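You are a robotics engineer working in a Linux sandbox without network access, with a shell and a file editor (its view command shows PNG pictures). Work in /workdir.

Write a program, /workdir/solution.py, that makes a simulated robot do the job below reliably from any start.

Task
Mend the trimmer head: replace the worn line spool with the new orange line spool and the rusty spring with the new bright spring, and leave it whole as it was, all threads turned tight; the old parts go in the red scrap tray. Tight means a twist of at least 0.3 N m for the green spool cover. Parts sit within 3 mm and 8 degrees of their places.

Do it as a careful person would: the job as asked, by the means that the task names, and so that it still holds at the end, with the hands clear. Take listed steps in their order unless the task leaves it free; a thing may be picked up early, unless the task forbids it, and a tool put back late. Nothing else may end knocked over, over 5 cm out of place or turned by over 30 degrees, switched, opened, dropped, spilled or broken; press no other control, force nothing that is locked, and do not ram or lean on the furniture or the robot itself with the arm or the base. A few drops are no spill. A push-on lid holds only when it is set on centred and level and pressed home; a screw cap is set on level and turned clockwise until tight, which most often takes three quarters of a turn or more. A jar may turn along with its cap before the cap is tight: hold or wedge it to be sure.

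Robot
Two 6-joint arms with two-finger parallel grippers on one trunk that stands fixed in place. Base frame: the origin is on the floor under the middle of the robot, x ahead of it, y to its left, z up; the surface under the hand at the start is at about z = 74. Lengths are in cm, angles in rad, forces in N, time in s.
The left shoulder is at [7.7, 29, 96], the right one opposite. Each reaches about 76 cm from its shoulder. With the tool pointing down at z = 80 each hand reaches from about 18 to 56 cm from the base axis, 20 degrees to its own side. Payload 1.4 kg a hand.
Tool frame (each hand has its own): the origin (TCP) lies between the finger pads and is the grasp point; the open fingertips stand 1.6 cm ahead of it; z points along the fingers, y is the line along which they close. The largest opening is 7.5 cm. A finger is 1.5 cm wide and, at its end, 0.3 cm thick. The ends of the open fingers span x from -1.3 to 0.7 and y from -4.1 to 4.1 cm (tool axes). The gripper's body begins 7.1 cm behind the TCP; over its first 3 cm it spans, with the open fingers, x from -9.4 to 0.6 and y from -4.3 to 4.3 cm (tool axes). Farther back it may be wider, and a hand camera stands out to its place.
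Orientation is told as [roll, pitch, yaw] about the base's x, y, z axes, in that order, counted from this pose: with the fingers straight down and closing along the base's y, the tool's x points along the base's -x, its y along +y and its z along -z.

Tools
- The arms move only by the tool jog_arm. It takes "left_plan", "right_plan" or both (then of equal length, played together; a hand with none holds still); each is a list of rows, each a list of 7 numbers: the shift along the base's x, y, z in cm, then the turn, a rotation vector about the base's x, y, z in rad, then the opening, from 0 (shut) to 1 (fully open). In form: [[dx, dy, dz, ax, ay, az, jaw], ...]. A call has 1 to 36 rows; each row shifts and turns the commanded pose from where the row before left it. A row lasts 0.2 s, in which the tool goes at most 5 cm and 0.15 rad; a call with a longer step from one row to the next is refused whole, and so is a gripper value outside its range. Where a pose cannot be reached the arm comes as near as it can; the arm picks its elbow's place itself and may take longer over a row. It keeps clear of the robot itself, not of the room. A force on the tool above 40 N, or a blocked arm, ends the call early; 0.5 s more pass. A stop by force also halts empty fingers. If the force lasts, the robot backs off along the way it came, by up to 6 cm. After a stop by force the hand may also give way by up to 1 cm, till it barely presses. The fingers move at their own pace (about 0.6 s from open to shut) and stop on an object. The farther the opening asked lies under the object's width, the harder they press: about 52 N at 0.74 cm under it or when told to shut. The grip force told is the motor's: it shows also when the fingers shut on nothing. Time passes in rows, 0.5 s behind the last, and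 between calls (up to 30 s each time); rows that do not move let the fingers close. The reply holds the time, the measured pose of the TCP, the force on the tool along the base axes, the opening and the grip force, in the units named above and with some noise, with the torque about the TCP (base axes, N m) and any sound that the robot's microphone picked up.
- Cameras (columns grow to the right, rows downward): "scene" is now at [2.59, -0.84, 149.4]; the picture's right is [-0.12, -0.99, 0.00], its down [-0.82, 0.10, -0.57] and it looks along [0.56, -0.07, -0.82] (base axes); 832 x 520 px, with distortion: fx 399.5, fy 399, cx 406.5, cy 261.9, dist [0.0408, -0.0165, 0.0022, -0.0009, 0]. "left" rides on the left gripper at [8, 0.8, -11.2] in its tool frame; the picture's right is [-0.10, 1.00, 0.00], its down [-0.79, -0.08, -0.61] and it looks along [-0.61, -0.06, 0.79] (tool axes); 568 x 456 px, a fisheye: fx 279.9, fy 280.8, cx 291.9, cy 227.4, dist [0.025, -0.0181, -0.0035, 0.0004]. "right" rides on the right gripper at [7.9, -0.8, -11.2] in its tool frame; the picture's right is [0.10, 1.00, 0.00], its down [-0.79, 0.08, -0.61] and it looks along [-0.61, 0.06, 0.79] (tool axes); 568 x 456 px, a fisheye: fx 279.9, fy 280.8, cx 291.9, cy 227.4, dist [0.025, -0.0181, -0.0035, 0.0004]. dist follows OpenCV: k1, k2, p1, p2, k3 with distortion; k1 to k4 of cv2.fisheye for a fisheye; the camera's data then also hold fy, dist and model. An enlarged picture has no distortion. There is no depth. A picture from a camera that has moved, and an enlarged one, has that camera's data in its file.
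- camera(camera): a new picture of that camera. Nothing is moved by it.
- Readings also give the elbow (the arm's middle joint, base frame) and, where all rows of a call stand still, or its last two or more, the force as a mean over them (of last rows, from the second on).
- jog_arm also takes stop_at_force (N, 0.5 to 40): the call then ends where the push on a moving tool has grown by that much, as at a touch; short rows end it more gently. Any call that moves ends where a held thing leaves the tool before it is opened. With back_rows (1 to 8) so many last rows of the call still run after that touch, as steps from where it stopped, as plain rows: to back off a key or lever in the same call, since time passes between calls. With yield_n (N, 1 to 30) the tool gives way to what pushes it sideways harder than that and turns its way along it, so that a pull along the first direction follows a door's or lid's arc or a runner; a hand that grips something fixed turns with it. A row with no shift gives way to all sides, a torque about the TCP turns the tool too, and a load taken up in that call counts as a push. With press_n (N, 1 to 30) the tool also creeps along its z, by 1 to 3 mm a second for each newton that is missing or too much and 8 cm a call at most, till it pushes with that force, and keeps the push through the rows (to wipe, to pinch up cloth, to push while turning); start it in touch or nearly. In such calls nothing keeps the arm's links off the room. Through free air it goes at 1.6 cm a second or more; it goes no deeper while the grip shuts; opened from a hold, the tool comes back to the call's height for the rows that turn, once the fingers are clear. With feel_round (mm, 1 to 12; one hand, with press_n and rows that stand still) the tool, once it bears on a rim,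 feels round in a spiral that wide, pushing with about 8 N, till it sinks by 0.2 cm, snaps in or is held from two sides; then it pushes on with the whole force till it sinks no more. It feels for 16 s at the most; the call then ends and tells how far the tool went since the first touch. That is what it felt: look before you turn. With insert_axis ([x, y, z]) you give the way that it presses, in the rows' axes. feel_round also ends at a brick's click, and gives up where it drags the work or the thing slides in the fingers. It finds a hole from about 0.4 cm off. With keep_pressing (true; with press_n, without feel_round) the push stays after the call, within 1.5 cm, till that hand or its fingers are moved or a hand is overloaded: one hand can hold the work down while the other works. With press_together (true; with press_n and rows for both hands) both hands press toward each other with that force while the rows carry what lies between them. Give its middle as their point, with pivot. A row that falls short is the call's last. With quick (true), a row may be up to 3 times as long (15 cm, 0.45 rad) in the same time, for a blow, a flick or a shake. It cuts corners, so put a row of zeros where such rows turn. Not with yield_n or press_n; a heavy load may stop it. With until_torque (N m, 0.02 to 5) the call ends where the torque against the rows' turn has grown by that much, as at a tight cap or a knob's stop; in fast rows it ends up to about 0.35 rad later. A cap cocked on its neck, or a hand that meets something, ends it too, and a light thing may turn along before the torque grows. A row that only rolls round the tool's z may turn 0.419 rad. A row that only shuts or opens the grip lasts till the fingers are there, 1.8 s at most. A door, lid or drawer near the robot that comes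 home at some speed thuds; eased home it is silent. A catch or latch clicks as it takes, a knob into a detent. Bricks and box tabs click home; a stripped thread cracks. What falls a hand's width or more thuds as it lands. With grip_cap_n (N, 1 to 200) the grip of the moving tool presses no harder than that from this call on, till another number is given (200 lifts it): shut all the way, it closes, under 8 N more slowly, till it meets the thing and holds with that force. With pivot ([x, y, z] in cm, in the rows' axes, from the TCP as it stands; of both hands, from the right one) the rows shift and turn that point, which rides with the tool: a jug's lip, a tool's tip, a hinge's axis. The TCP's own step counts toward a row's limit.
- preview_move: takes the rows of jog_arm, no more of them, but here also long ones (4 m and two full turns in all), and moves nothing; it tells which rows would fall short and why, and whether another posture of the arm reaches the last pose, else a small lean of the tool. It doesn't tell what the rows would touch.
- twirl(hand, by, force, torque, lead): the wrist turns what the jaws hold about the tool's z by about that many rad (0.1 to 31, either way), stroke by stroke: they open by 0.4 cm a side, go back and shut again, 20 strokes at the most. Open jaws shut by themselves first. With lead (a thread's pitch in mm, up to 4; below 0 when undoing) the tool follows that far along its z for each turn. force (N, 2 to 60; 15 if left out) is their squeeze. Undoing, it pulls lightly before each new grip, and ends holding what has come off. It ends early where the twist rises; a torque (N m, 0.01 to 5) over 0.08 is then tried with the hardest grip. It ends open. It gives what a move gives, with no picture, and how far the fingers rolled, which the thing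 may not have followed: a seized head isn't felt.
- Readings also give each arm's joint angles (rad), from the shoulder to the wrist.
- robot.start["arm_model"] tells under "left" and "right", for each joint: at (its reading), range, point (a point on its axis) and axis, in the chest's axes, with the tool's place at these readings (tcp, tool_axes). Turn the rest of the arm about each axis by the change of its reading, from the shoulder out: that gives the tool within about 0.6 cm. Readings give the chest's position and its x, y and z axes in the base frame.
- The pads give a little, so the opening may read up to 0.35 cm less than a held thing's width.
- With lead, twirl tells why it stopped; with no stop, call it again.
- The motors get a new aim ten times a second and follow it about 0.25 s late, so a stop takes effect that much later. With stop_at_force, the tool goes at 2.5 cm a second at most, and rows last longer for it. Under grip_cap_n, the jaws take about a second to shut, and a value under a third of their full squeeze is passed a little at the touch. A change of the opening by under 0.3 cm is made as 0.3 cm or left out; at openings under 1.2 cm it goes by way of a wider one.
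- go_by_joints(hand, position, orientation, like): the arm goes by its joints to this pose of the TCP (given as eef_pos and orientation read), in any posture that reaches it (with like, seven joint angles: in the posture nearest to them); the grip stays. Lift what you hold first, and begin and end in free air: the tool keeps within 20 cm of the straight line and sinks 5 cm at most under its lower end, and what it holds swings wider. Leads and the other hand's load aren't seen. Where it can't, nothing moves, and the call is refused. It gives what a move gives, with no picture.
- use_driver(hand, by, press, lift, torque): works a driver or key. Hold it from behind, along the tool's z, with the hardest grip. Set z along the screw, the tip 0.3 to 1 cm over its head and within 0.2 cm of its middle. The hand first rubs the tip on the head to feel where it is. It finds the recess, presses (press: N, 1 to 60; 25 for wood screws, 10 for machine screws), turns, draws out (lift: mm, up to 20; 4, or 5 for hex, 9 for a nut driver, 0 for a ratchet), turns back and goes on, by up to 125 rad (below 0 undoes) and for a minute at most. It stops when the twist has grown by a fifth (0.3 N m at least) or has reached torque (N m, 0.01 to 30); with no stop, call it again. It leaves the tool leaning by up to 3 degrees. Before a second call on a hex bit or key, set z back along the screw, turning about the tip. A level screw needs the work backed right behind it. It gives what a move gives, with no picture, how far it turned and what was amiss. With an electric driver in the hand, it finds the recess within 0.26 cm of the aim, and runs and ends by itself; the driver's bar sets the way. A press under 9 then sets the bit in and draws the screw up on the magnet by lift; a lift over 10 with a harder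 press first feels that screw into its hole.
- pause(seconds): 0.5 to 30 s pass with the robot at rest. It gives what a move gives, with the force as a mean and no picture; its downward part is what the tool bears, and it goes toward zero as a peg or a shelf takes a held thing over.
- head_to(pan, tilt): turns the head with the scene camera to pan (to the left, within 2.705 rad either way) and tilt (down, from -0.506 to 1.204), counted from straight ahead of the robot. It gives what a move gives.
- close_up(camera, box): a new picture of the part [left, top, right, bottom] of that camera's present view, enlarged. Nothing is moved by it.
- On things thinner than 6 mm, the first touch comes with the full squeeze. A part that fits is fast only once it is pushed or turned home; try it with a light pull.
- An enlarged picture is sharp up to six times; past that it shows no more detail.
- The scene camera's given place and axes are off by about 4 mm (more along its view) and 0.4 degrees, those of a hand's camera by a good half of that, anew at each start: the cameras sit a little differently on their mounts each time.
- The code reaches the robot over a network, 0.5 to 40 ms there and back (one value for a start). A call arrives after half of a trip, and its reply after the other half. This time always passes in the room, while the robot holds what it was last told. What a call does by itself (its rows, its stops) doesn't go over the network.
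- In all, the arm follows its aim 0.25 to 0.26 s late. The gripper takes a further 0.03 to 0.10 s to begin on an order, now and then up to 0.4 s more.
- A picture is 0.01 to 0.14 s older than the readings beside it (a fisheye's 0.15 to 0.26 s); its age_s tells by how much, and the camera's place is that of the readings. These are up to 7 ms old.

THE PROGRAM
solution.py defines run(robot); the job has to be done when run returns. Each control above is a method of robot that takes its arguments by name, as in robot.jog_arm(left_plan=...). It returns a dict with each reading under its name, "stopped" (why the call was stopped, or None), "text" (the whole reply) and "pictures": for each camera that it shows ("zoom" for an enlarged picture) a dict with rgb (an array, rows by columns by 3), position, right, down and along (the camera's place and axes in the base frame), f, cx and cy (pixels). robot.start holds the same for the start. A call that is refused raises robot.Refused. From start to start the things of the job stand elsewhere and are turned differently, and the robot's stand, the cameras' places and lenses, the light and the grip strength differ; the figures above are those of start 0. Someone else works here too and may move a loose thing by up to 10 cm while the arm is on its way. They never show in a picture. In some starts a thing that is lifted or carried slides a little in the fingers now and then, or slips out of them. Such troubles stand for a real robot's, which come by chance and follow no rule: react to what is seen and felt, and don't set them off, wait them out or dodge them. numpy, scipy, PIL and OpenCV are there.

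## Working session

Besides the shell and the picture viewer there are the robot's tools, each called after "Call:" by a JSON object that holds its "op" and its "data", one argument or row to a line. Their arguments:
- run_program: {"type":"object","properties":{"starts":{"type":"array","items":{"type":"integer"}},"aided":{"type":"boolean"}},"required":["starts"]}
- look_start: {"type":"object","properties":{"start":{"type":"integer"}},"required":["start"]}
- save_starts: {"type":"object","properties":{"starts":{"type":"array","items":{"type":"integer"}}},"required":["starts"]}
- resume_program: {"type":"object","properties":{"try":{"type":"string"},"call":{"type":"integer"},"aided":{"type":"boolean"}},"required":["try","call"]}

Start 0 reads:
t: 0.0
left_eef_pos: [31.17, 12.16, 98.41]
left_orientation: [0.002, -0.007, -0.012]
left_contact_force: [-0.1, 1.1, 0.1]
left_torque: [-0.01, -0.01, 0.03]
left_width: 7.49
left_finger_force: 0.0
left_joint angles: [0.546, 0.278, 0.0, 1.492, 1.367, 1.576, 0.534]
left_elbow: [13.91, 25.19, 121.39]
right_eef_pos: [30.36, -13.43, 98.36]
right_orientation: [0.012, 0.004, 0.012]
right_contact_force: [-0.3, 0.5, 0.1]
right_torque: [0.0, -0.02, 0.01]
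right_width: 7.49
right_finger_force: 0.0
right_joint angles: [0.518, 0.227, 0.0, 1.559, 1.354, 1.559, 0.506]
right_elbow: [12.91, -26.09, 121.72]
chest position: [0.01, -0.01, 96.0]
chest axes: [[1.0, -0.0004, 0.0], [0.0004, 1.0, 0.0], [0.0, 0.0, 1.0]]
head pan, tilt: [-0.117, 0.967]
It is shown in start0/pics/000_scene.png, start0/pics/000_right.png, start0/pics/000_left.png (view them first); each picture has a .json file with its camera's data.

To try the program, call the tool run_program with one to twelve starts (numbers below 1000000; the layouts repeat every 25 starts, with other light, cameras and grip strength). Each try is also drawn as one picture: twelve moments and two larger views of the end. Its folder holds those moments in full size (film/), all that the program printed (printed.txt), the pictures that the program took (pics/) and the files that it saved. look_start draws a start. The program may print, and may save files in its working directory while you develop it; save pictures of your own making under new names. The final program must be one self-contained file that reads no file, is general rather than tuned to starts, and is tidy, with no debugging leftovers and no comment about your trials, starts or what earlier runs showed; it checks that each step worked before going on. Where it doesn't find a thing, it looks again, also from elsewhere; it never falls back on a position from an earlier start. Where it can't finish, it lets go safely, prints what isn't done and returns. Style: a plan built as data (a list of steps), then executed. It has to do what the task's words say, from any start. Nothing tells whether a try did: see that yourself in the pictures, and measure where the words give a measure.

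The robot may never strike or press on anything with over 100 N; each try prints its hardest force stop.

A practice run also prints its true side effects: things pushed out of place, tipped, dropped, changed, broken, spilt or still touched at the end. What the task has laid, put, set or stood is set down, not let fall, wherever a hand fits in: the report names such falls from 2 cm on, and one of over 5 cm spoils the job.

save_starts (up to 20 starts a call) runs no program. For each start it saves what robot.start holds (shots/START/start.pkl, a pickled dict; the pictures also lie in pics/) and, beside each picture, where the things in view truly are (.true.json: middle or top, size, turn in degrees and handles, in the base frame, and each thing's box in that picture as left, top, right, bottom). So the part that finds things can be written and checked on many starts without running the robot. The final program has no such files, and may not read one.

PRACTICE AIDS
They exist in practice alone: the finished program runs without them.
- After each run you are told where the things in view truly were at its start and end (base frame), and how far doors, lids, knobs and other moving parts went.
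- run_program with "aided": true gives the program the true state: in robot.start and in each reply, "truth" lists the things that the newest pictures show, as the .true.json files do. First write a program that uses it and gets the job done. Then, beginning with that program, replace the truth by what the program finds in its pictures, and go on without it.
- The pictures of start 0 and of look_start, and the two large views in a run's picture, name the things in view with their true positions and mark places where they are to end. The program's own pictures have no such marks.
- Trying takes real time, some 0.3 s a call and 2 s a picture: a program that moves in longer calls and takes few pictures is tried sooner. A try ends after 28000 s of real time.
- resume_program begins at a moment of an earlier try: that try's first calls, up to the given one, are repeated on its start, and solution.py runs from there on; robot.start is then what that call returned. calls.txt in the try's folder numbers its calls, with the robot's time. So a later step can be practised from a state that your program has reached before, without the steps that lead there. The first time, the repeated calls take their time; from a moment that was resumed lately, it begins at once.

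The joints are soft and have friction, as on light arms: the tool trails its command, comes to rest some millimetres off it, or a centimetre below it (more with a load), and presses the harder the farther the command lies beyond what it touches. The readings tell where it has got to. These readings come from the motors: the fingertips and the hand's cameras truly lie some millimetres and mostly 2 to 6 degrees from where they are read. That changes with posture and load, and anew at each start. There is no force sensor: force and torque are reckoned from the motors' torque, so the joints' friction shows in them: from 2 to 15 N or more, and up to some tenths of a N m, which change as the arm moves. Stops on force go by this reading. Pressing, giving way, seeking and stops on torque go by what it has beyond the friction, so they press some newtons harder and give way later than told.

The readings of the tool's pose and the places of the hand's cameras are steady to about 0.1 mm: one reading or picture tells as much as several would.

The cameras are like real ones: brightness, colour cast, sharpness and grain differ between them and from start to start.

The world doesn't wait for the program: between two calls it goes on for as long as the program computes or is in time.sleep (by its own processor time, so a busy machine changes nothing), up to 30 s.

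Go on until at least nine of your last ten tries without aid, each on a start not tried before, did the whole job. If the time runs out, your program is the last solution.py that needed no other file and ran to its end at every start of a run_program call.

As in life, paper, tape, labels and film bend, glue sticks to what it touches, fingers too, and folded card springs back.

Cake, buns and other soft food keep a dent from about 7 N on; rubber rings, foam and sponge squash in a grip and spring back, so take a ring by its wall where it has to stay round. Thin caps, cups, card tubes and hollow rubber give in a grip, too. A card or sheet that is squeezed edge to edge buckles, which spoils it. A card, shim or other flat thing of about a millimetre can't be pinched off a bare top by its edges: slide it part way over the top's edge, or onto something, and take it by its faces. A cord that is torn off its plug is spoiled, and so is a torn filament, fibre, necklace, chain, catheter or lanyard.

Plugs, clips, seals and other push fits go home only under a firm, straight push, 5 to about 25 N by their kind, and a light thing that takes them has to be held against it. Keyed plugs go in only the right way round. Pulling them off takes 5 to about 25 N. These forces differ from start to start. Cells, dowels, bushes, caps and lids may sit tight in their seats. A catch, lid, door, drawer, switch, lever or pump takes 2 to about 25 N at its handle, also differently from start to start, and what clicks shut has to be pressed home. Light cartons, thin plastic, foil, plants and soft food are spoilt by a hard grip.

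```bash
cd /workdir && ls -laR . | head -50 && cat start0/pics/*.json; nproc; free -g; python3 -c "import cv2, scipy, numpy; print(cv2.__version__, scipy.__version__, numpy.__version__)"; pip list 2>/dev/null
```

```text
.:
total 16
drwxr-xr-x  4 agent agent 4096 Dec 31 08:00 .
drwxr-xr-x 22 root  root  4096 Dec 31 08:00 ..
drwxr-xr-x  2 agent agent 4096 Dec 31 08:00 pics
drwxr-xr-x  3 agent agent 4096 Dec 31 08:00 start0

./pics:
total 8
drwxr-xr-x 2 agent agent 4096 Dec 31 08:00 .
drwxr-xr-x 4 agent agent 4096 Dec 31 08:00 ..

./start0:
total 12
drwxr-xr-x 3 agent agent 4096 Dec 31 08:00 .
drwxr-xr-x 4 agent agent 4096 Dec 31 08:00 ..
drwxr-xr-x 2 agent agent 4096 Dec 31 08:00 pics

./start0/pics:
total 1132
drwxr-xr-x 2 agent agent   4096 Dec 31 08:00 .
drwxr-xr-x 3 agent agent   4096 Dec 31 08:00 ..
-rw-r--r-- 1 agent agent    271 Jan  1  1970 000_left.json
-rw-r--r-- 1 agent agent 279632 Jan  1  1970 000_left.png
-rw-r--r-- 1 agent agent    271 Jan  1  1970 000_right.json
-rw-r--r-- 1 agent agent 376498 Jan  1  1970 000_right.png
-rw-r--r-- 1 agent agent    274 Jan  1  1970 000_scene.json
-rw-r--r-- 1 agent agent 475541 Jan  1  1970 000_scene.png
{"position": [23.11, 13.08, 109.64], "right": [0.1106, 0.9939, 0.0019], "down": [0.7806, -0.088, 0.6188], "along": [0.6152, -0.067, -0.7856], "f": 279.9, "cx": 291.9, "cy": 227.4, "fy": 280.8, "dist": [0.025, -0.0181, -0.0035, 0.0004], "model": "fisheye", "age_s": 0.197}{"position": [22.4, -14.52, 109.61], "right": [-0.1085, 0.994, 0.0131], "down": [0.7881, 0.0779, 0.6106], "along": [0.6059, 0.0766, -0.7918], "f": 279.9, "cx": 291.9, "cy": 227.4, "fy": 280.8, "dist": [0.025, -0.0181, -0.0035, 0.0004], "model": "fisheye", "age_s": 0.152}{"position": [2.59, -0.84, 149.4], "right": [-0.1165, -0.9932, 0.0], "down": [-0.8178, 0.0959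, -0.5675], "along": [0.5637, -0.0661, -0.8234], "f": 399.5, "cx": 406.5, "cy": 261.9, "fy": 399.0, "dist": [0.0408, -0.0165, 0.0022, -0.0009, 0], "model": "radial", "age_s": 0.045}2
               total        used        free      shared  buff/cache   available
Mem:               3           0           3           0           0           3
Swap:              0           0           0
4.12.0 1.16.1 2.3.5
```

View /workdir/start0/pics/000_scene.png

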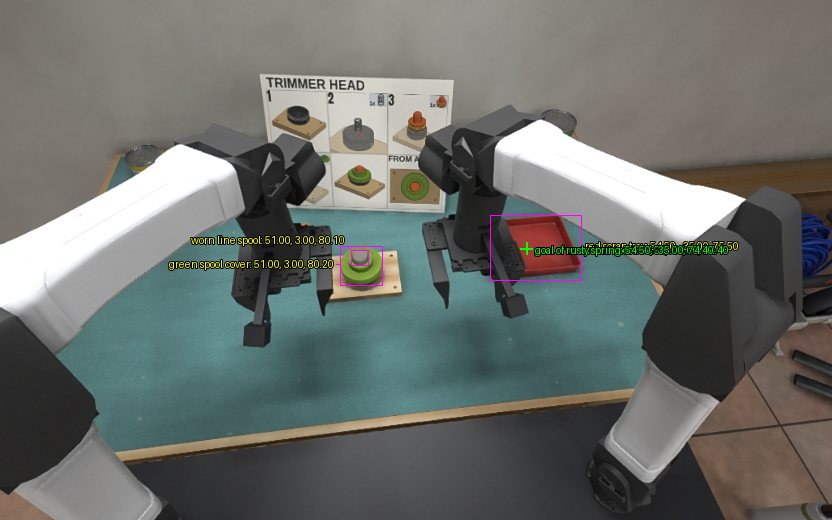

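View /workdir/start0/pics/000_right.png

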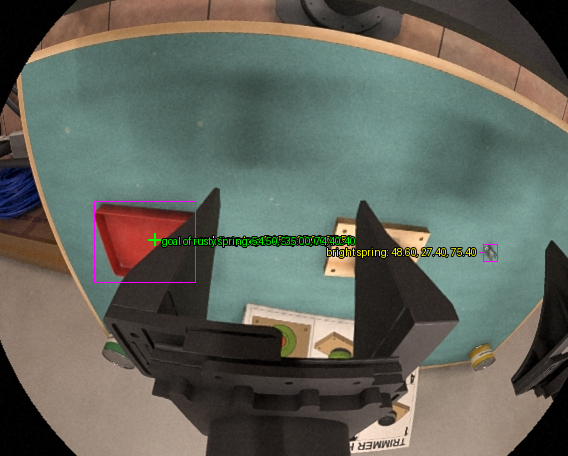

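View /workdir/start0/pics/000_left.png

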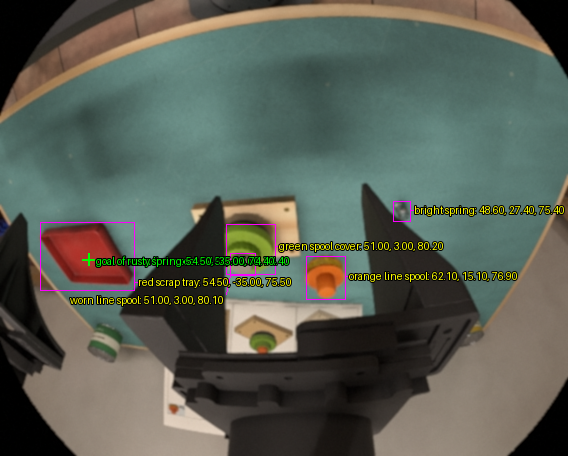

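Call:
{"op": "save_starts", "data": {
  "starts": [0,1,2,3,4,5,6,7,8,9,10,11]
}}

```text
shots/0: start.pkl, pics/000_scene.true.json, pics/000_right.true.json, pics/000_left.true.json
shots/1: start.pkl, pics/000_scene.true.json, pics/000_right.true.json, pics/000_left.true.json
shots/2: start.pkl, pics/000_scene.true.json, pics/000_right.true.json, pics/000_left.true.json
shots/3: start.pkl, pics/000_scene.true.json, pics/000_right.true.json, pics/000_left.true.json
shots/4: start.pkl, pics/000_scene.true.json, pics/000_right.true.json, pics/000_left.true.json
shots/5: start.pkl, pics/000_scene.true.json, pics/000_right.true.json, pics/000_left.true.json
shots/6: start.pkl, pics/000_scene.true.json, pics/000_right.true.json, pics/000_left.true.json
shots/7: start.pkl, pics/000_scene.true.json, pics/000_right.true.json, pics/000_left.true.json
shots/8: start.pkl, pics/000_scene.true.json, pics/000_right.true.json, pics/000_left.true.json
shots/9: start.pkl, pics/000_scene.true.json, pics/000_right.true.json, pics/000_left.true.json
shots/10: start.pkl, pics/000_scene.true.json, pics/000_right.true.json, pics/000_left.true.json
shots/11: start.pkl, pics/000_scene.true.json, pics/000_right.true.json, pics/000_left.true.json
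```

Call:
{"op": "look_start", "data": {
  "start": 1
}}

```text
t: 0.0
left_eef_pos: [24.87, 48.1, 98.04]
left_orientation: [0.01, 0.009, 0.012]
left_contact_force: [0.9, -0.1, -0.3]
left_torque: [0.02, -0.02, 0.0]
left_width: 7.5
left_finger_force: 0.0
left_joint angles: [-0.654, 0.087, 0.0, 1.733, 1.321, 1.585, -0.642]
left_elbow: [9.4, 32.6, 122.32]
right_eef_pos: [25.94, -7.87, 98.41]
right_orientation: [0.014, 0.004, 0.016]
right_contact_force: [0.1, -0.7, 0.0]
right_torque: [-0.03, 0.02, -0.01]
right_width: 7.5
right_finger_force: 0.0
right_joint angles: [0.733, 0.213, 0.0, 1.574, 1.349, 1.559, 0.716]
right_elbow: [11.59, -24.91, 121.8]
chest position: [0.01, 0.0, 96.02]
chest axes: [[1.0, 0.0, 0.0], [0.0, 1.0, 0.0], [0.0, 0.0, 1.0]]
head pan, tilt: [0.11, 1.038]
pictures: runs/002_start1/pics/000_scene.png, runs/002_start1/pics/000_right.png, runs/002_start1/pics/000_left.png
```

Call:
{"op": "save_starts", "data": {
  "starts": [12,13,14,15,16,17,18,19,20,21,22,23,24]
}}

```text
shots/12: start.pkl, pics/000_scene.true.json, pics/000_right.true.json, pics/000_left.true.json
shots/13: start.pkl, pics/000_scene.true.json, pics/000_right.true.json, pics/000_left.true.json
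shots/14: start.pkl, pics/000_scene.true.json, pics/000_right.true.json, pics/000_left.true.json
shots/15: start.pkl, pics/000_scene.true.json, pics/000_right.true.json, pics/000_left.true.json
shots/16: start.pkl, pics/000_scene.true.json, pics/000_right.true.json, pics/000_left.true.json
shots/17: start.pkl, pics/000_scene.true.json, pics/000_right.true.json, pics/000_left.true.json
shots/18: start.pkl, pics/000_scene.true.json, pics/000_right.true.json, pics/000_left.true.json
shots/19: start.pkl, pics/000_scene.true.json, pics/000_right.true.json, pics/000_left.true.json
shots/20: start.pkl, pics/000_scene.true.json, pics/000_right.true.json, pics/000_left.true.json
shots/21: start.pkl, pics/000_scene.true.json, pics/000_right.true.json, pics/000_left.true.json
shots/22: start.pkl, pics/000_scene.true.json, pics/000_right.true.json, pics/000_left.true.json
shots/23: start.pkl, pics/000_scene.true.json, pics/000_right.true.json, pics/000_left.true.json
shots/24: start.pkl, pics/000_scene.true.json, pics/000_right.true.json, pics/000_left.true.json
```

```bash
cd /workdir && cat shots/0/pics/*.true.json; echo; python3 -c "
import pickle
d=pickle.load(open('shots/0/start.pkl','rb'))
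for k,v in d.items():
    if k!='pictures': print(k, v)
for k,v in d['pictures'].items():
    print(k,{a:b for a,b in v.items() if a!='rgb'})
"
```

```text
{"time_s": 0.0, "things": [{"name": "bright spring", "centre": [48.6, 27.4, 75.4], "size": [1.9, 1.9, 2.8], "yaw": 79.0, "tilt": 0, "foot_top_z": [74.0, 76.8], "box": [393, 201, 410, 221]}, {"name": "orange line spool", "centre": [62.1, 15.1, 76.9], "size": [7.0, 7.0, 5.8], "yaw": 174.0, "tilt": 0, "foot_top_z": [74.0, 79.8], "box": [306, 256, 345, 299]}, {"name": "green spool cover", "centre": [51.0, 3.0, 80.2], "size": [8.9, 8.9, 3.2], "yaw": -90.0, "tilt": 0, "foot_top_z": [78.6, 81.8], "box": [226, 224, 275, 274]}, {"name": "worn line spool", "centre": [51.0, 3.0, 80.1], "size": [7.0, 7.0, 5.8], "yaw": -90.0, "tilt": 0, "foot_top_z": [77.2, 83.1], "box": [230, 253, 255, 275]}, {"name": "trimmer scrap", "top": [54.5, -35.0, 74.4], "size": [19.4, 14.4], "yaw": -90.0}, {"name": "red scrap tray", "centre": [54.5, -35.0, 75.5], "size": [20.0, 15.0, 3.0], "yaw": -90.0, "tilt": 0, "foot_top_z": [74.0, 77.0], "box": [40, 222, 134, 290]}]}{"time_s": 0.0, "things": [{"name": "bright spring", "centre": [48.6, 27.4, 75.4], "size": [1.9, 1.9, 2.8], "yaw": 79.0, "tilt": 0, "foot_top_z": [74.0, 76.8], "box": [483, 244, 497, 261]}, {"name": "orange line spool", "centre": [62.1, 15.1, 76.9], "size": [7.0, 7.0, 5.8], "yaw": 174.0, "tilt": 0, "foot_top_z": [74.0, 79.8]}, {"name": "green spool cover", "centre": [51.0, 3.0, 80.2], "size": [8.9, 8.9, 3.2], "yaw": -90.0, "tilt": 0, "foot_top_z": [78.6, 81.8]}, {"name": "worn line spool", "centre": [51.0, 3.0, 80.1], "size": [7.0, 7.0, 5.8], "yaw": -90.0, "tilt": 0, "foot_top_z": [77.2, 83.1]}, {"name": "trimmer scrap", "top": [54.5, -35.0, 74.4], "size": [19.4, 14.4], "yaw": -90.0}, {"name":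 "red scrap tray", "centre": [54.5, -35.0, 75.5], "size": [20.0, 15.0, 3.0], "yaw": -90.0, "tilt": 0, "foot_top_z": [74.0, 77.0], "box": [94, 201, 195, 282]}]}{"time_s": 0.0, "things": [{"name": "bright spring", "centre": [48.6, 27.4, 75.4], "size": [1.9, 1.9, 2.8], "yaw": 79.0, "tilt": 0, "foot_top_z": [74.0, 76.8]}, {"name": "orange line spool", "centre": [62.1, 15.1, 76.9], "size": [7.0, 7.0, 5.8], "yaw": 174.0, "tilt": 0, "foot_top_z": [74.0, 79.8]}, {"name": "green spool cover", "centre": [51.0, 3.0, 80.2], "size": [8.9, 8.9, 3.2], "yaw": -90.0, "tilt": 0, "foot_top_z": [78.6, 81.8], "box": [340, 246, 382, 285]}, {"name": "worn line spool", "centre": [51.0, 3.0, 80.1], "size": [7.0, 7.0, 5.8], "yaw": -90.0, "tilt": 0, "foot_top_z": [77.2, 83.1], "box": [351, 250, 368, 265]}, {"name": "trimmer scrap", "top": [54.5, -35.0, 74.4], "size": [19.4, 14.4], "yaw": -90.0}, {"name": "red scrap tray", "centre": [54.5, -35.0, 75.5], "size": [20.0, 15.0, 3.0], "yaw": -90.0, "tilt": 0, "foot_top_z": [74.0, 77.0], "box": [490, 215, 581, 280]}]}
stopped None
text t: 0.0
left_eef_pos: [31.17, 12.16, 98.41]
left_orientation: [0.002, -0.007, -0.012]
left_contact_force: [-0.1, 1.1, 0.1]
left_torque: [-0.01, -0.01, 0.03]
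left_width: 7.49
left_finger_force: 0.0
left_joint angles: [0.546, 0.278, 0.0, 1.492, 1.367, 1.576, 0.534]
left_elbow: [13.91, 25.19, 121.39]
right_eef_pos: [30.36, -13.43, 98.36]
right_orientation: [0.012, 0.004, 0.012]
right_contact_force: [-0.3, 0.5, 0.1]
right_torque: [0.0, -0.02, 0.01]
right_width: 7.49
right_finger_force: 0.0
right_joint angles: [0.518, 0.227, 0.0, 1.559, 1.354, 1.559, 0.506]
right_elbow: [12.91, -26.09, 121.72]
chest position: [0.01, -0.01, 96.0]
chest axes: [[1.0, -0.0004, 0.0], [0.0004, 1.0, 0.0], [0.0, 0.0, 1.0]]
head pan, tilt: [-0.117, 0.967]
t 0.0
left_eef_pos [31.17, 12.16, 98.41]
left_orientation [0.002, -0.007, -0.012]
left_contact_force [-0.1, 1.1, 0.1]
left_torque [-0.01, -0.01, 0.03]
left_width 7.49
left_finger_force 0.0
left_joint angles [0.546, 0.278, 0.0, 1.492, 1.367, 1.576, 0.534]
left_elbow [13.91, 25.19, 121.39]
right_eef_pos [30.36, -13.43, 98.36]
right_orientation [0.012, 0.004, 0.012]
right_contact_force [-0.3, 0.5, 0.1]
right_torque [0.0, -0.02, 0.01]
right_width 7.49
right_finger_force 0.0
right_joint angles [0.518, 0.227, 0.0, 1.559, 1.354, 1.559, 0.506]
right_elbow [12.91, -26.09, 121.72]
chest position [0.01, -0.01, 96.0]
chest axes [[1.0, -0.0004, 0.0], [0.0004, 1.0, 0.0], [0.0, 0.0, 1.0]]
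head pan, tilt [-0.117, 0.967]
arm_model {'left': {'at': [0.54611, 0.27663, 0.0, 1.49173, 1.36712, 1.57568, 0.53355], 'range': [[-2.58309, 3.01942], [-1.53589, 2.05949], [0.0, 0.0], [0.03491, 3.05433], [-1.53589, 1.53589], [0.03491, 3.10669], [-2.05949, 2.05949]], 'point': [[6.0, 30.0, -4.09], [7.71, 28.96, 0.0], [7.71, 28.96, 0.0], [13.87, 25.21, 25.4], [35.41, 12.12, 26.47], [38.82, 10.05, 19.09], [35.47, 12.1, 15.54]], 'axis': [[0.0, 0.0, -1.0], [0.5194, 0.8545, 0.0], [0.0, 0.0, 0.0], [0.5194, 0.8545, 0.0], [0.5194, 0.8545, 0.0], [0.8545, -0.5194, 0.0062], [-0.0078, -0.0009, 1.0]], 'slides': [False, False, False, False, False, False, False], 'tcp': [31.18, 12.17, 2.41], 'tool_axes': [[-0.9999, 0.0125, -0.0078], [0.0125, 0.9999, 0.001], [0.0078, 0.0009, -1.0]]}, 'right': {'at': [0.51801, 0.22619, 0.0, 1.55893, 1.35385, 1.55806, 0.50632], 'range': [[-2.58309, 3.01942], [-1.53589, 2.05949], [0.0, 0.0], [0.03491, 3.05433], [-1.53589, 1.53589], [0.03491, 3.10669], [-2.05949, 2.05949]], 'point': [[6.0, -30.0, -4.09], [7.74, -29.01, 0.0], [7.74, -29.01, 0.0], [12.88, -26.08, 25.73], [34.79, -13.59, 26.38], [38.24, -11.63, 18.99], [34.79, -13.54, 15.45]], 'axis': [[0.0, 0.0, 1.0], [-0.4952, 0.8688, 0.0], [0.0, 0.0, 0.0], [-0.4952, 0.8688, 0.0], [-0.4952, 0.8688, 0.0], [-0.8688, -0.4952, -0.0025], [-0.0042, 0.0123, -0.9999]], 'slides': [False, False, False, False, False, False, False], 'tcp': [30.34, -13.43, 2.37], 'tool_axes': [[-0.9999, -0.0118, 0.004], [-0.0118, 0.9999, 0.0124], [-0.0042, 0.0123, -0.9999]]}}
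scene {'position': array([  2.59,  -0.84, 149.4 ]), 'right': array([-0.1165, -0.9932,  0.    ]), 'down': array([-0.8178,  0.0959, -0.5675]), 'along': array([ 0.5637, -0.0661, -0.8234]), 'f': 399.5, 'cx': 406.5, 'cy': 261.9, 'fy': 399.0, 'dist': array([ 0.0408, -0.0165,  0.0022, -0.0009,  0.    ]), 'model': 'radial', 'age_s': 0.045}
right {'position': array([ 22.4 , -14.52, 109.61]), 'right': array([-0.1085,  0.994 ,  0.0131]), 'down': array([0.7881, 0.0779, 0.6106]), 'along': array([ 0.6059,  0.0766, -0.7918]), 'f': 279.9, 'cx': 291.9, 'cy': 227.4, 'fy': 280.8, 'dist': array([ 0.025 , -0.0181, -0.0035,  0.0004]), 'model': 'fisheye', 'age_s': 0.152}
left {'position': array([ 23.11,  13.08, 109.64]), 'right': array([0.1106, 0.9939, 0.0019]), 'down': array([ 0.7806, -0.088 ,  0.6188]), 'along': array([ 0.6152, -0.067 , -0.7856]), 'f': 279.9, 'cx': 291.9, 'cy': 227.4, 'fy': 280.8, 'dist': array([ 0.025 , -0.0181, -0.0035,  0.0004]), 'model': 'fisheye', 'age_s': 0.197}
```

View /workdir/runs/002_start1/pics/000_scene.png

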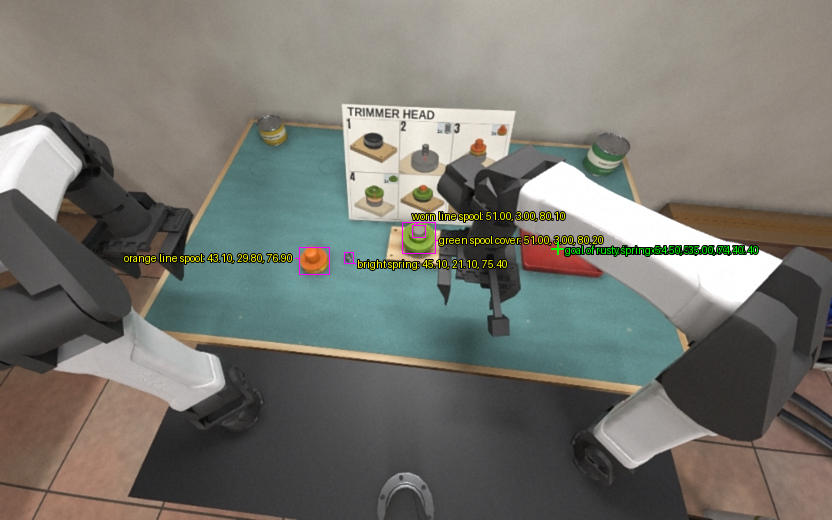

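```bash
cd /workdir && python3 -c "
import json,glob,pickle
for s in range(25):
    T={}
    for f in glob.glob(f'shots/{s}/pics/*.true.json'):
        for t in json.load(open(f))['things']:
            T[t['name']]=t
    d=pickle.load(open(f'shots/{s}/start.pkl','rb'))
    print(s, d['left_eef_pos'], d['right_eef_pos'], d['head pan, tilt'], d['chest position'])
    for n,t in sorted(T.items()):
        print('    ',n,t.get('centre',t.get('top')),t['size'],t['yaw'],t.get('tilt'),t.get('foot_top_z'))
"
python3 -c "
from PIL import Image
W=Image.new('RGB',(832*2,520*3))
for i in range(6):
    W.paste(Image.open(f'/workdir/shots/{i+2}/pics/000_scene.png'),((i%2)*832,(i//2)*520))
W.save('/workdir/pics/m.png')
"
```

```text
0 [31.17, 12.16, 98.41] [30.36, -13.43, 98.36] [-0.117, 0.967] [0.01, -0.01, 96.0]
     bright spring [48.6, 27.4, 75.4] [1.9, 1.9, 2.8] 79.0 0 [74.0, 76.8]
     green spool cover [51.0, 3.0, 80.2] [8.9, 8.9, 3.2] -90.0 0 [78.6, 81.8]
     orange line spool [62.1, 15.1, 76.9] [7.0, 7.0, 5.8] 174.0 0 [74.0, 79.8]
     red scrap tray [54.5, -35.0, 75.5] [20.0, 15.0, 3.0] -90.0 0 [74.0, 77.0]
     trimmer scrap [54.5, -35.0, 74.4] [19.4, 14.4] -90.0 None None
     worn line spool [51.0, 3.0, 80.1] [7.0, 7.0, 5.8] -90.0 0 [77.2, 83.1]
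1 [24.87, 48.1, 98.04] [25.94, -7.87, 98.41] [0.11, 1.038] [0.01, 0.0, 96.02]
     bright spring [45.1, 21.1, 75.4] [1.9, 1.9, 2.8] -151.0 0 [74.0, 76.8]
     green spool cover [51.0, 3.0, 80.2] [8.9, 8.9, 3.2] -90.0 0 [78.6, 81.8]
     orange line spool [43.1, 29.8, 76.9] [7.0, 7.0, 5.8] -113.0 0 [74.0, 79.8]
     trimmer scrap [54.5, -35.0, 74.4] [19.4, 14.4] -90.0 None None
     worn line spool [51.0, 3.0, 80.1] [7.0, 7.0, 5.8] -90.0 0 [77.2, 83.1]
2 [28.9, 17.01, 98.33] [26.54, -6.7, 98.29] [-0.094, 1.004] [-0.01, -0.0, 95.99]
     bright spring [44.1, 13.5, 75.4] [1.9, 1.9, 2.8] 8.0 0 [74.0, 76.8]
     green spool cover [51.0, 3.0, 80.2] [8.9, 8.9, 3.2] -90.0 0 [78.6, 81.8]
     orange line spool [50.5, 36.5, 76.9] [7.0, 7.0, 5.8] -77.0 0 [74.0, 79.8]
     trimmer scrap [54.5, -35.0, 74.4] [19.4, 14.4] -90.0 None None
     worn line spool [51.0, 3.0, 80.1] [7.0, 7.0, 5.8] -90.0 0 [77.2, 83.1]
3 [32.87, 21.9, 98.33] [26.59, -6.44, 100.42] [-0.119, 1.014] [0.0, 0.01, 96.0]
     bright spring [51.3, 22.0, 75.4] [1.9, 1.9, 2.8] 81.0 0 [74.0, 76.8]
     green spool cover [51.0, 3.0, 80.2] [8.9, 8.9, 3.2] -90.0 0 [78.6, 81.8]
     orange line spool [45.8, 29.6, 76.9] [7.0, 7.0, 5.8] -85.0 0 [74.0, 79.8]
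     trimmer scrap [54.5, -35.0, 74.4] [19.4, 14.4] -90.0 None None
     worn line spool [51.0, 3.0, 80.1] [7.0, 7.0, 5.8] -90.0 0 [77.2, 83.1]
4 [30.32, 25.56, 101.41] [26.84, -4.63, 98.34] [0.176, 1.007] [-0.01, 0.02, 96.02]
     bright spring [50.2, 47.2, 75.4] [1.9, 1.9, 2.8] 24.0 0 [74.0, 76.8]
     green spool cover [51.0, 13.0, 80.2] [8.9, 8.9, 3.2] -90.0 0 [78.6, 81.8]
     orange line spool [40.1, 18.5, 76.9] [7.0, 7.0, 5.8] -143.0 0 [74.0, 79.8]
     red scrap tray [54.5, -25.0, 75.5] [20.0, 15.0, 3.0] -90.0 0 [74.0, 77.0]
     trimmer scrap [54.5, -25.0, 74.4] [19.4, 14.4] -90.0 None None
     worn line spool [51.0, 13.0, 80.1] [7.0, 7.0, 5.8] -90.0 0 [77.2, 83.1]
5 [29.77, 14.51, 98.32] [25.76, -8.34, 102.25] [-0.202, 1.028] [0.0, -0.01, 96.01]
     green spool cover [51.0, 3.0, 80.2] [8.9, 8.9, 3.2] -90.0 0 [78.6, 81.8]
     orange line spool [42.0, 16.5, 76.9] [7.0, 7.0, 5.8] 169.0 0 [74.0, 79.8]
     trimmer scrap [54.5, -35.0, 74.4] [19.4, 14.4] -90.0 None None
     worn line spool [51.0, 3.0, 80.1] [7.0, 7.0, 5.8] -90.0 0 [77.2, 83.1]
6 [30.89, 11.86, 98.54] [30.73, -13.09, 98.34] [-0.072, 0.969] [-0.01, 0.01, 96.0]
     bright spring [54.5, 13.4, 75.4] [1.9, 1.9, 2.8] -54.0 0 [74.0, 76.8]
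     green spool cover [51.0, -7.0, 80.2] [8.9, 8.9, 3.2] -90.0 0 [78.6, 81.8]
     orange line spool [55.4, 27.1, 76.9] [7.0, 7.0, 5.8] -1.0 0 [74.0, 79.8]
     trimmer scrap [54.5, -45.0, 74.4] [19.4, 14.4] -90.0 None None
     worn line spool [51.0, -7.0, 80.1] [7.0, 7.0, 5.8] -90.0 0 [77.2, 83.1]
7 [33.26, 21.19, 98.33] [26.48, -7.68, 98.22] [0.024, 1.004] [-0.01, 0.01, 96.0]
     bright spring [58.3, 29.4, 75.4] [1.9, 1.9, 2.8] 130.0 0 [74.0, 76.8]
     green spool cover [51.0, 3.0, 80.2] [8.9, 8.9, 3.2] -90.0 0 [78.6, 81.8]
     orange line spool [35.1, 37.0, 76.9] [7.0, 7.0, 5.8] -112.0 0 [74.0, 79.8]
     trimmer scrap [54.5, -35.0, 74.4] [19.4, 14.4] -90.0 None None
     worn line spool [51.0, 3.0, 80.1] [7.0, 7.0, 5.8] -90.0 0 [77.2, 83.1]
8 [24.91, 47.73, 98.05] [31.01, -11.85, 98.42] [-0.332, 0.934] [0.01, -0.01, 96.0]
     bright spring [45.5, 16.7, 75.4] [1.9, 1.9, 2.8] -89.0 0 [74.0, 76.8]
     green spool cover [51.0, 3.0, 80.2] [8.9, 8.9, 3.2] -90.0 0 [78.6, 81.8]
     orange line spool [72.1, 34.7, 76.9] [7.0, 7.0, 5.8] -40.0 0 [74.0, 79.8]
     red scrap tray [54.5, -35.0, 75.5] [20.0, 15.0, 3.0] -90.0 0 [74.0, 77.0]
     trimmer scrap [54.5, -35.0, 74.4] [19.4, 14.4] -90.0 None None
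     worn line spool [51.0, 3.0, 80.1] [7.0, 7.0, 5.8] -90.0 0 [77.2, 83.1]
9 [33.18, 21.13, 98.29] [26.61, -6.65, 98.32] [0.143, 1.031] [0.01, -0.01, 95.99]
     bright spring [50.0, 46.2, 75.4] [1.9, 1.9, 2.8] 130.0 0 [74.0, 76.8]
     green spool cover [51.0, 13.0, 80.2] [8.9, 8.9, 3.2] -90.0 0 [78.6, 81.8]
     orange line spool [36.3, 19.2, 76.9] [7.0, 7.0, 5.8] -44.0 0 [74.0, 79.8]
     red scrap tray [54.5, -25.0, 75.5] [20.0, 15.0, 3.0] -90.0 0 [74.0, 77.0]
     trimmer scrap [54.5, -25.0, 74.4] [19.4, 14.4] -90.0 None None
     worn line spool [51.0, 13.0, 80.1] [7.0, 7.0, 5.8] -90.0 0 [77.2, 83.1]
10 [29.4, 15.87, 100.9] [25.88, -7.9, 98.39] [-0.154, 1.044] [0.01, -0.01, 95.99]
     bright spring [45.3, 31.9, 75.4] [1.9, 1.9, 2.8] 120.0 0 [74.0, 76.8]
     green spool cover [51.0, 3.0, 80.2] [8.9, 8.9, 3.2] -90.0 0 [78.6, 81.8]
     orange line spool [36.9, 16.3, 76.9] [7.0, 7.0, 5.8] 158.0 0 [74.0, 79.8]
     trimmer scrap [54.5, -35.0, 74.4] [19.4, 14.4] -90.0 None None
     worn line spool [51.0, 3.0, 80.1] [7.0, 7.0, 5.8] -90.0 0 [77.2, 83.1]
11 [25.08, 46.74, 102.84] [25.9, -8.01, 98.39] [-0.195, 1.002] [0.01, -0.02, 95.99]
     bright spring [52.7, 16.9, 75.4] [1.9, 1.9, 2.8] -69.0 0 [74.0, 76.8]
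     green spool cover [51.0, 3.0, 80.2] [8.9, 8.9, 3.2] -90.0 0 [78.6, 81.8]
     orange line spool [50.5, 25.1, 76.9] [7.0, 7.0, 5.8] 31.0 0 [74.0, 79.8]
     trimmer scrap [54.5, -35.0, 74.4] [19.4, 14.4] -90.0 None None
     worn line spool [51.0, 3.0, 80.1] [7.0, 7.0, 5.8] -90.0 0 [77.2, 83.1]
12 [24.73, 48.3, 101.7] [31.22, -11.8, 98.3] [-0.12, 1.119] [-0.01, 0.0, 96.01]
     bright spring [53.5, 34.2, 75.4] [1.9, 1.9, 2.8] -105.0 0 [74.0, 76.8]
     green spool cover [51.0, 3.0, 80.2] [8.9, 8.9, 3.2] -90.0 0 [78.6, 81.8]
     orange line spool [57.9, 24.9, 76.9] [7.0, 7.0, 5.8] 53.0 0 [74.0, 79.8]
     red scrap tray [54.5, -35.0, 75.5] [20.0, 15.0, 3.0] -90.0 0 [74.0, 77.0]
     trimmer scrap [54.5, -35.0, 74.4] [19.4, 14.4] -90.0 None None
     worn line spool [51.0, 3.0, 80.1] [7.0, 7.0, 5.8] -90.0 0 [77.2, 83.1]
13 [26.56, 6.9, 101.1] [33.3, -28.21, 98.32] [-0.14, 0.99] [-0.01, -0.01, 95.99]
     bright spring [40.9, -4.3, 75.4] [1.9, 1.9, 2.8] -93.0 0 [74.0, 76.8]
     green spool cover [51.0, -12.0, 80.2] [8.9, 8.9, 3.2] -90.0 0 [78.6, 81.8]
     leaflet [73.1, -13.8, 87.3] [42.0, 19.3, 26.5] -97.0 0 [74.0, 100.5]
     orange line spool [62.7, 23.4, 76.9] [7.0, 7.0, 5.8] 7.0 0 [74.0, 79.8]
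     red scrap tray [54.5, -50.0, 75.5] [20.0, 15.0, 3.0] -90.0 0 [74.0, 77.0]
     trimmer scrap [54.5, -50.0, 74.4] [19.4, 14.4] -90.0 None None
     worn line spool [51.0, -12.0, 80.1] [7.0, 7.0, 5.8] -90.0 0 [77.2, 83.1]
14 [26.99, 4.62, 98.56] [27.31, -28.84, 98.23] [-0.365, 1.012] [0.0, -0.0, 96.01]
     bright spring [36.0, 5.4, 75.4] [1.9, 1.9, 2.8] -64.0 0 [74.0, 76.8]
     green spool cover [51.0, -17.0, 80.2] [8.9, 8.9, 3.2] -90.0 0 [78.6, 81.8]
     orange line spool [55.1, 3.8, 76.9] [7.0, 7.0, 5.8] -108.0 0 [74.0, 79.8]
     red scrap tray [54.5, -55.0, 75.5] [20.0, 15.0, 3.0] -90.0 0 [74.0, 77.0]
     trimmer scrap [54.5, -55.0, 74.4] [19.4, 14.4] -90.0 None None
     worn line spool [51.0, -17.0, 80.1] [7.0, 7.0, 5.8] -90.0 0 [77.2, 83.1]
15 [31.12, 24.42, 98.29] [26.78, -3.73, 98.4] [-0.049, 1.038] [0.02, -0.01, 95.99]
     bright spring [30.1, 17.7, 75.4] [1.9, 1.9, 2.8] 94.0 0 [74.0, 76.8]
     green spool cover [51.0, 13.0, 80.2] [8.9, 8.9, 3.2] -90.0 0 [78.6, 81.8]
     orange line spool [65.0, 29.5, 76.9] [7.0, 7.0, 5.8] -96.0 0 [74.0, 79.8]
     red scrap tray [54.5, -25.0, 75.5] [20.0, 15.0, 3.0] -90.0 0 [74.0, 77.0]
     trimmer scrap [54.5, -25.0, 74.4] [19.4, 14.4] -90.0 None None
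     worn line spool [51.0, 13.0, 80.1] [7.0, 7.0, 5.8] -90.0 0 [77.2, 83.1]
16 [24.84, 48.21, 98.03] [31.13, -12.16, 98.31] [-0.094, 0.873] [0.02, -0.01, 96.01]
     bright spring [43.5, 30.2, 75.4] [1.9, 1.9, 2.8] -138.0 0 [74.0, 76.8]
     green spool cover [51.0, 3.0, 80.2] [8.9, 8.9, 3.2] -90.0 0 [78.6, 81.8]
     orange line spool [54.2, 24.1, 76.9] [7.0, 7.0, 5.8] -134.0 0 [74.0, 79.8]
     red scrap tray [54.5, -35.0, 75.5] [20.0, 15.0, 3.0] -90.0 0 [74.0, 77.0]
     trimmer scrap [54.5, -35.0, 74.4] [19.4, 14.4] -90.0 None None
     worn line spool [51.0, 3.0, 80.1] [7.0, 7.0, 5.8] -90.0 0 [77.2, 83.1]
17 [22.24, 50.58, 98.05] [27.03, -2.03, 98.44] [0.045, 0.771] [0.01, 0.01, 96.01]
     bright spring [53.4, 25.0, 75.4] [1.9, 1.9, 2.8] -172.0 0 [74.0, 76.8]
     green spool cover [51.0, 13.0, 80.2] [8.9, 8.9, 3.2] -90.0 0 [78.6, 81.8]
     orange line spool [51.0, 32.8, 76.9] [7.0, 7.0, 5.8] 85.0 0 [74.0, 79.8]
     red scrap tray [54.5, -25.0, 75.5] [20.0, 15.0, 3.0] -90.0 0 [74.0, 77.0]
     trimmer scrap [54.5, -25.0, 74.4] [19.4, 14.4] -90.0 None None
     worn line spool [51.0, 13.0, 80.1] [7.0, 7.0, 5.8] -90.0 0 [77.2, 83.1]
18 [33.35, 20.91, 98.39] [26.93, -2.48, 98.45] [-0.017, 1.019] [-0.01, -0.0, 96.0]
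     bright spring [50.1, 35.9, 75.4] [1.9, 1.9, 2.8] -150.0 0 [74.0, 76.8]
     green spool cover [51.0, 13.0, 80.2] [8.9, 8.9, 3.2] -90.0 0 [78.6, 81.8]
     orange line spool [44.4, 25.3, 76.9] [7.0, 7.0, 5.8] -135.0 0 [74.0, 79.8]
     red scrap tray [54.5, -25.0, 75.5] [20.0, 15.0, 3.0] -90.0 0 [74.0, 77.0]
     trimmer scrap [54.5, -25.0, 74.4] [19.4, 14.4] -90.0 None None
     worn line spool [51.0, 13.0, 80.1] [7.0, 7.0, 5.8] -90.0 0 [77.2, 83.1]
19 [26.51, 7.05, 98.4] [29.08, -16.24, 98.33] [-0.229, 1.011] [-0.01, 0.01, 96.01]
     bright spring [43.9, 24.4, 75.4] [1.9, 1.9, 2.8] 166.0 0 [74.0, 76.8]
     green spool cover [51.0, -7.0, 80.2] [8.9, 8.9, 3.2] -90.0 0 [78.6, 81.8]
     orange line spool [56.3, 20.9, 76.9] [7.0, 7.0, 5.8] 18.0 0 [74.0, 79.8]
     red scrap tray [54.5, -45.0, 75.5] [20.0, 15.0, 3.0] -90.0 0 [74.0, 77.0]
     trimmer scrap [54.5, -45.0, 74.4] [19.4, 14.4] -90.0 None None
     worn line spool [51.0, -7.0, 80.1] [7.0, 7.0, 5.8] -90.0 0 [77.2, 83.1]
20 [27.1, 4.21, 98.54] [31.7, -23.36, 98.29] [-0.291, 1.014] [-0.01, 0.01, 96.0]
     bright spring [37.2, 5.5, 75.4] [1.9, 1.9, 2.8] -166.0 0 [74.0, 76.8]
     green spool cover [51.0, -12.0, 80.2] [8.9, 8.9, 3.2] -90.0 0 [78.6, 81.8]
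     orange line spool [51.5, 3.7, 76.9] [7.0, 7.0, 5.8] 150.0 0 [74.0, 79.8]
     red scrap tray [54.5, -50.0, 75.5] [20.0, 15.0, 3.0] -90.0 0 [74.0, 77.0]
     trimmer scrap [54.5, -50.0, 74.4] [19.4, 14.4] -90.0 None None
     worn line spool [51.0, -12.0, 80.1] [7.0, 7.0, 5.8] -90.0 0 [77.2, 83.1]
21 [25.29, 47.62, 98.11] [25.7, -9.27, 101.17] [0.016, 0.991] [0.01, -0.01, 95.99]
     bright spring [50.4, 14.4, 75.4] [1.9, 1.9, 2.8] 32.0 0 [74.0, 76.8]
     green spool cover [51.0, 3.0, 80.2] [8.9, 8.9, 3.2] -90.0 0 [78.6, 81.8]
     orange line spool [58.9, 30.5, 76.9] [7.0, 7.0, 5.8] -64.0 0 [74.0, 79.8]
     trimmer scrap [54.5, -35.0, 74.4] [19.4, 14.4] -90.0 None None
     worn line spool [51.0, 3.0, 80.1] [7.0, 7.0, 5.8] -90.0 0 [77.2, 83.1]
22 [32.97, 26.84, 102.12] [26.65, -6.61, 100.49] [-0.136, 1.028] [0.0, 0.0, 96.01]
     bright spring [39.6, 15.9, 75.4] [1.9, 1.9, 2.8] 36.0 0 [74.0, 76.8]
     green spool cover [51.0, 13.0, 80.2] [8.9, 8.9, 3.2] -90.0 0 [78.6, 81.8]
     orange line spool [66.9, 26.8, 76.9] [7.0, 7.0, 5.8] 40.0 0 [74.0, 79.8]
     red scrap tray [54.5, -25.0, 75.5] [20.0, 15.0, 3.0] -90.0 0 [74.0, 77.0]
     trimmer scrap [54.5, -25.0, 74.4] [19.4, 14.4] -90.0 None None
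     worn line spool [51.0, 13.0, 80.1] [7.0, 7.0, 5.8] -90.0 0 [77.2, 83.1]
23 [30.04, 14.89, 98.3] [31.02, -12.25, 98.38] [-0.082, 0.983] [-0.01, 0.0, 96.0]
     bright spring [53.2, 39.0, 75.4] [1.9, 1.9, 2.8] -111.0 0 [74.0, 76.8]
     green spool cover [51.0, -7.0, 80.2] [8.9, 8.9, 3.2] -90.0 0 [78.6, 81.8]
     orange line spool [57.1, 23.3, 76.9] [7.0, 7.0, 5.8] 153.0 0 [74.0, 79.8]
     trimmer scrap [54.5, -45.0, 74.4] [19.4, 14.4] -90.0 None None
     worn line spool [51.0, -7.0, 80.1] [7.0, 7.0, 5.8] -90.0 0 [77.2, 83.1]
24 [28.08, 43.78, 102.04] [30.32, -14.96, 98.83] [-0.258, 0.908] [-0.02, -0.01, 96.0]
     bright spring [43.4, 11.3, 75.4] [1.9, 1.9, 2.8] 124.0 0 [74.0, 76.8]
     green spool cover [51.0, -7.0, 80.2] [8.9, 8.9, 3.2] -90.0 0 [78.6, 81.8]
     orange line spool [53.2, 20.9, 76.9] [7.0, 7.0, 5.8] -60.0 0 [74.0, 79.8]
     trimmer scrap [54.5, -45.0, 74.4] [19.4, 14.4] -90.0 None None
     worn line spool [51.0, -7.0, 80.1] [7.0, 7.0, 5.8] -90.0 0 [77.2, 83.1]
```

View /workdir/pics/m.png

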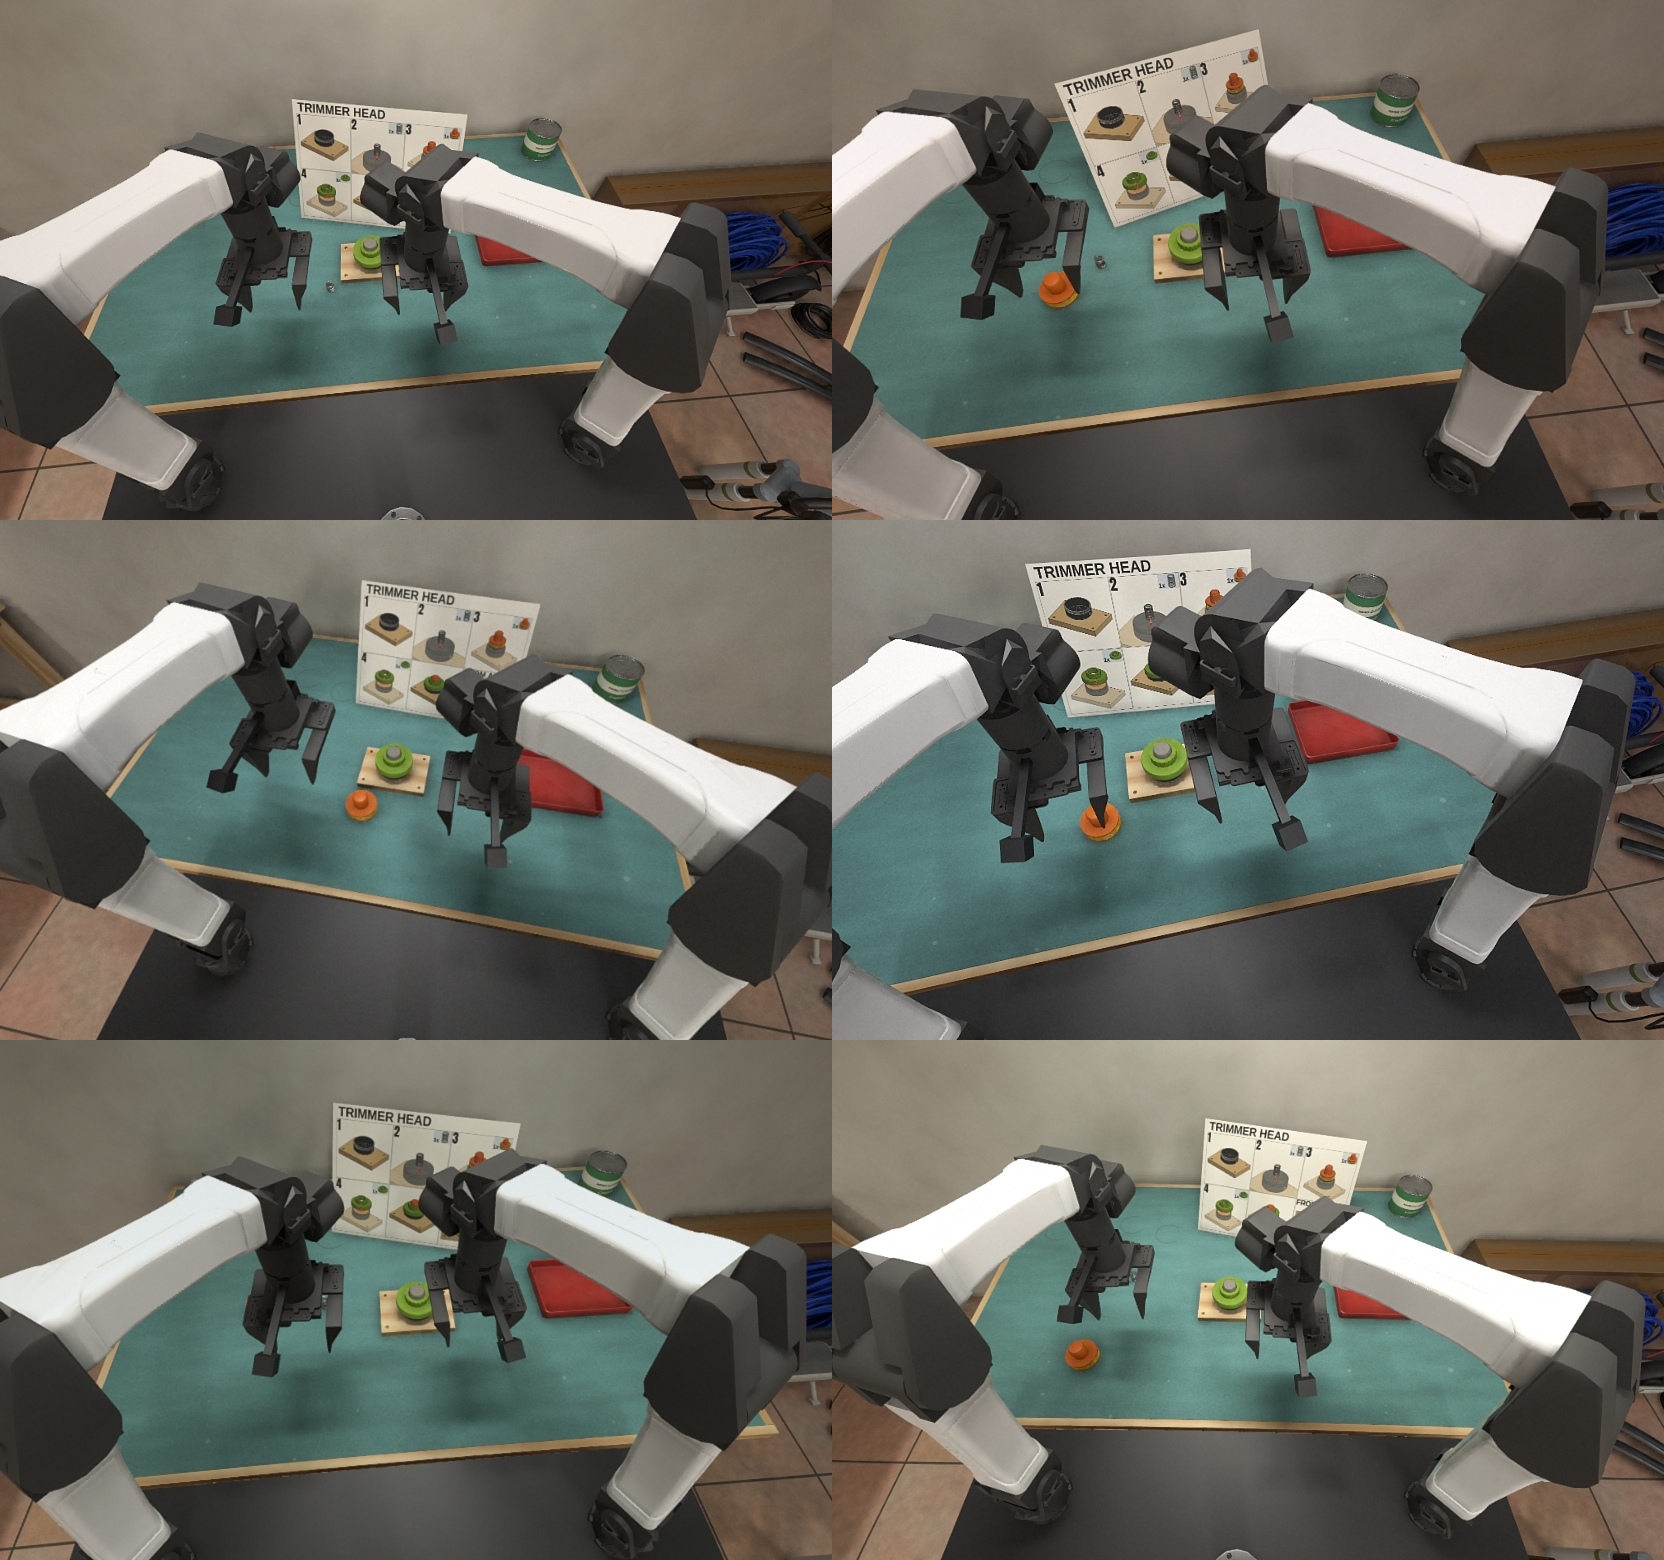

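```bash
cd /workdir && cat > solution.py <<'EOF'
import numpy as np, cv2, pickle
from PIL import Image
def project(pic, P):
    d=np.asarray(P,float)-pic['position']
    x,y,z=d@pic['right'],d@pic['down'],d@pic['along']
    return np.array([pic['f']*x/z+pic['cx'],pic['f']*y/z+pic['cy']])
def run(robot):
    s=robot.start
    print(s['truth'])
    L=np.array([22,48,100])-s['left_eef_pos']; R=np.array([22,-48,100])-s['right_eef_pos']
    n=14
    r=robot.jog_arm(left_plan=[[*(L/n),0,0,0,1]]*n,right_plan=[[*(R/n),0,0,0,1]]*n)
    print(r['text']); print(r.keys(), r['pictures'].keys())
    r=robot.camera(camera='scene')
    print(r['text'])
    pic=r['pictures']['scene']
    T={t['name']:t for t in r['truth']} if isinstance(r['truth'],list) else r['truth']
    print(T)
    def zoom(P,h,name):
        u=project(pic,P)
        z=robot.close_up(camera='scene',box=[int(u[0]-h*1.6),int(u[1]-h),int(u[0]+h*1.6),int(u[1]+h)])
        p=z['pictures']['zoom']
        print(name,{a:b for a,b in p.items() if a!='rgb'},p['rgb'].shape)
        Image.fromarray(p['rgb']).save(name+'.png')
    zoom([76,2,87],80,'z_leaf')
    zoom([51,3,79],30,'z_head')
    zoom(T['orange line spool']['centre'],25,'z_spool')
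    zoom(T['bright spring']['centre'],20,'z_spring')
    for i,b in enumerate([[262,88,330,155],[325,88,392,155],[385,88,455,155],[262,148,335,212],[325,148,392,212],[385,148,452,215]]):
        z=robot.close_up(camera='scene',box=b)
        Image.fromarray(z['pictures']['zoom']['rgb']).save(f'z_l{i}.png')
EOF
```

```text
(no output)
```

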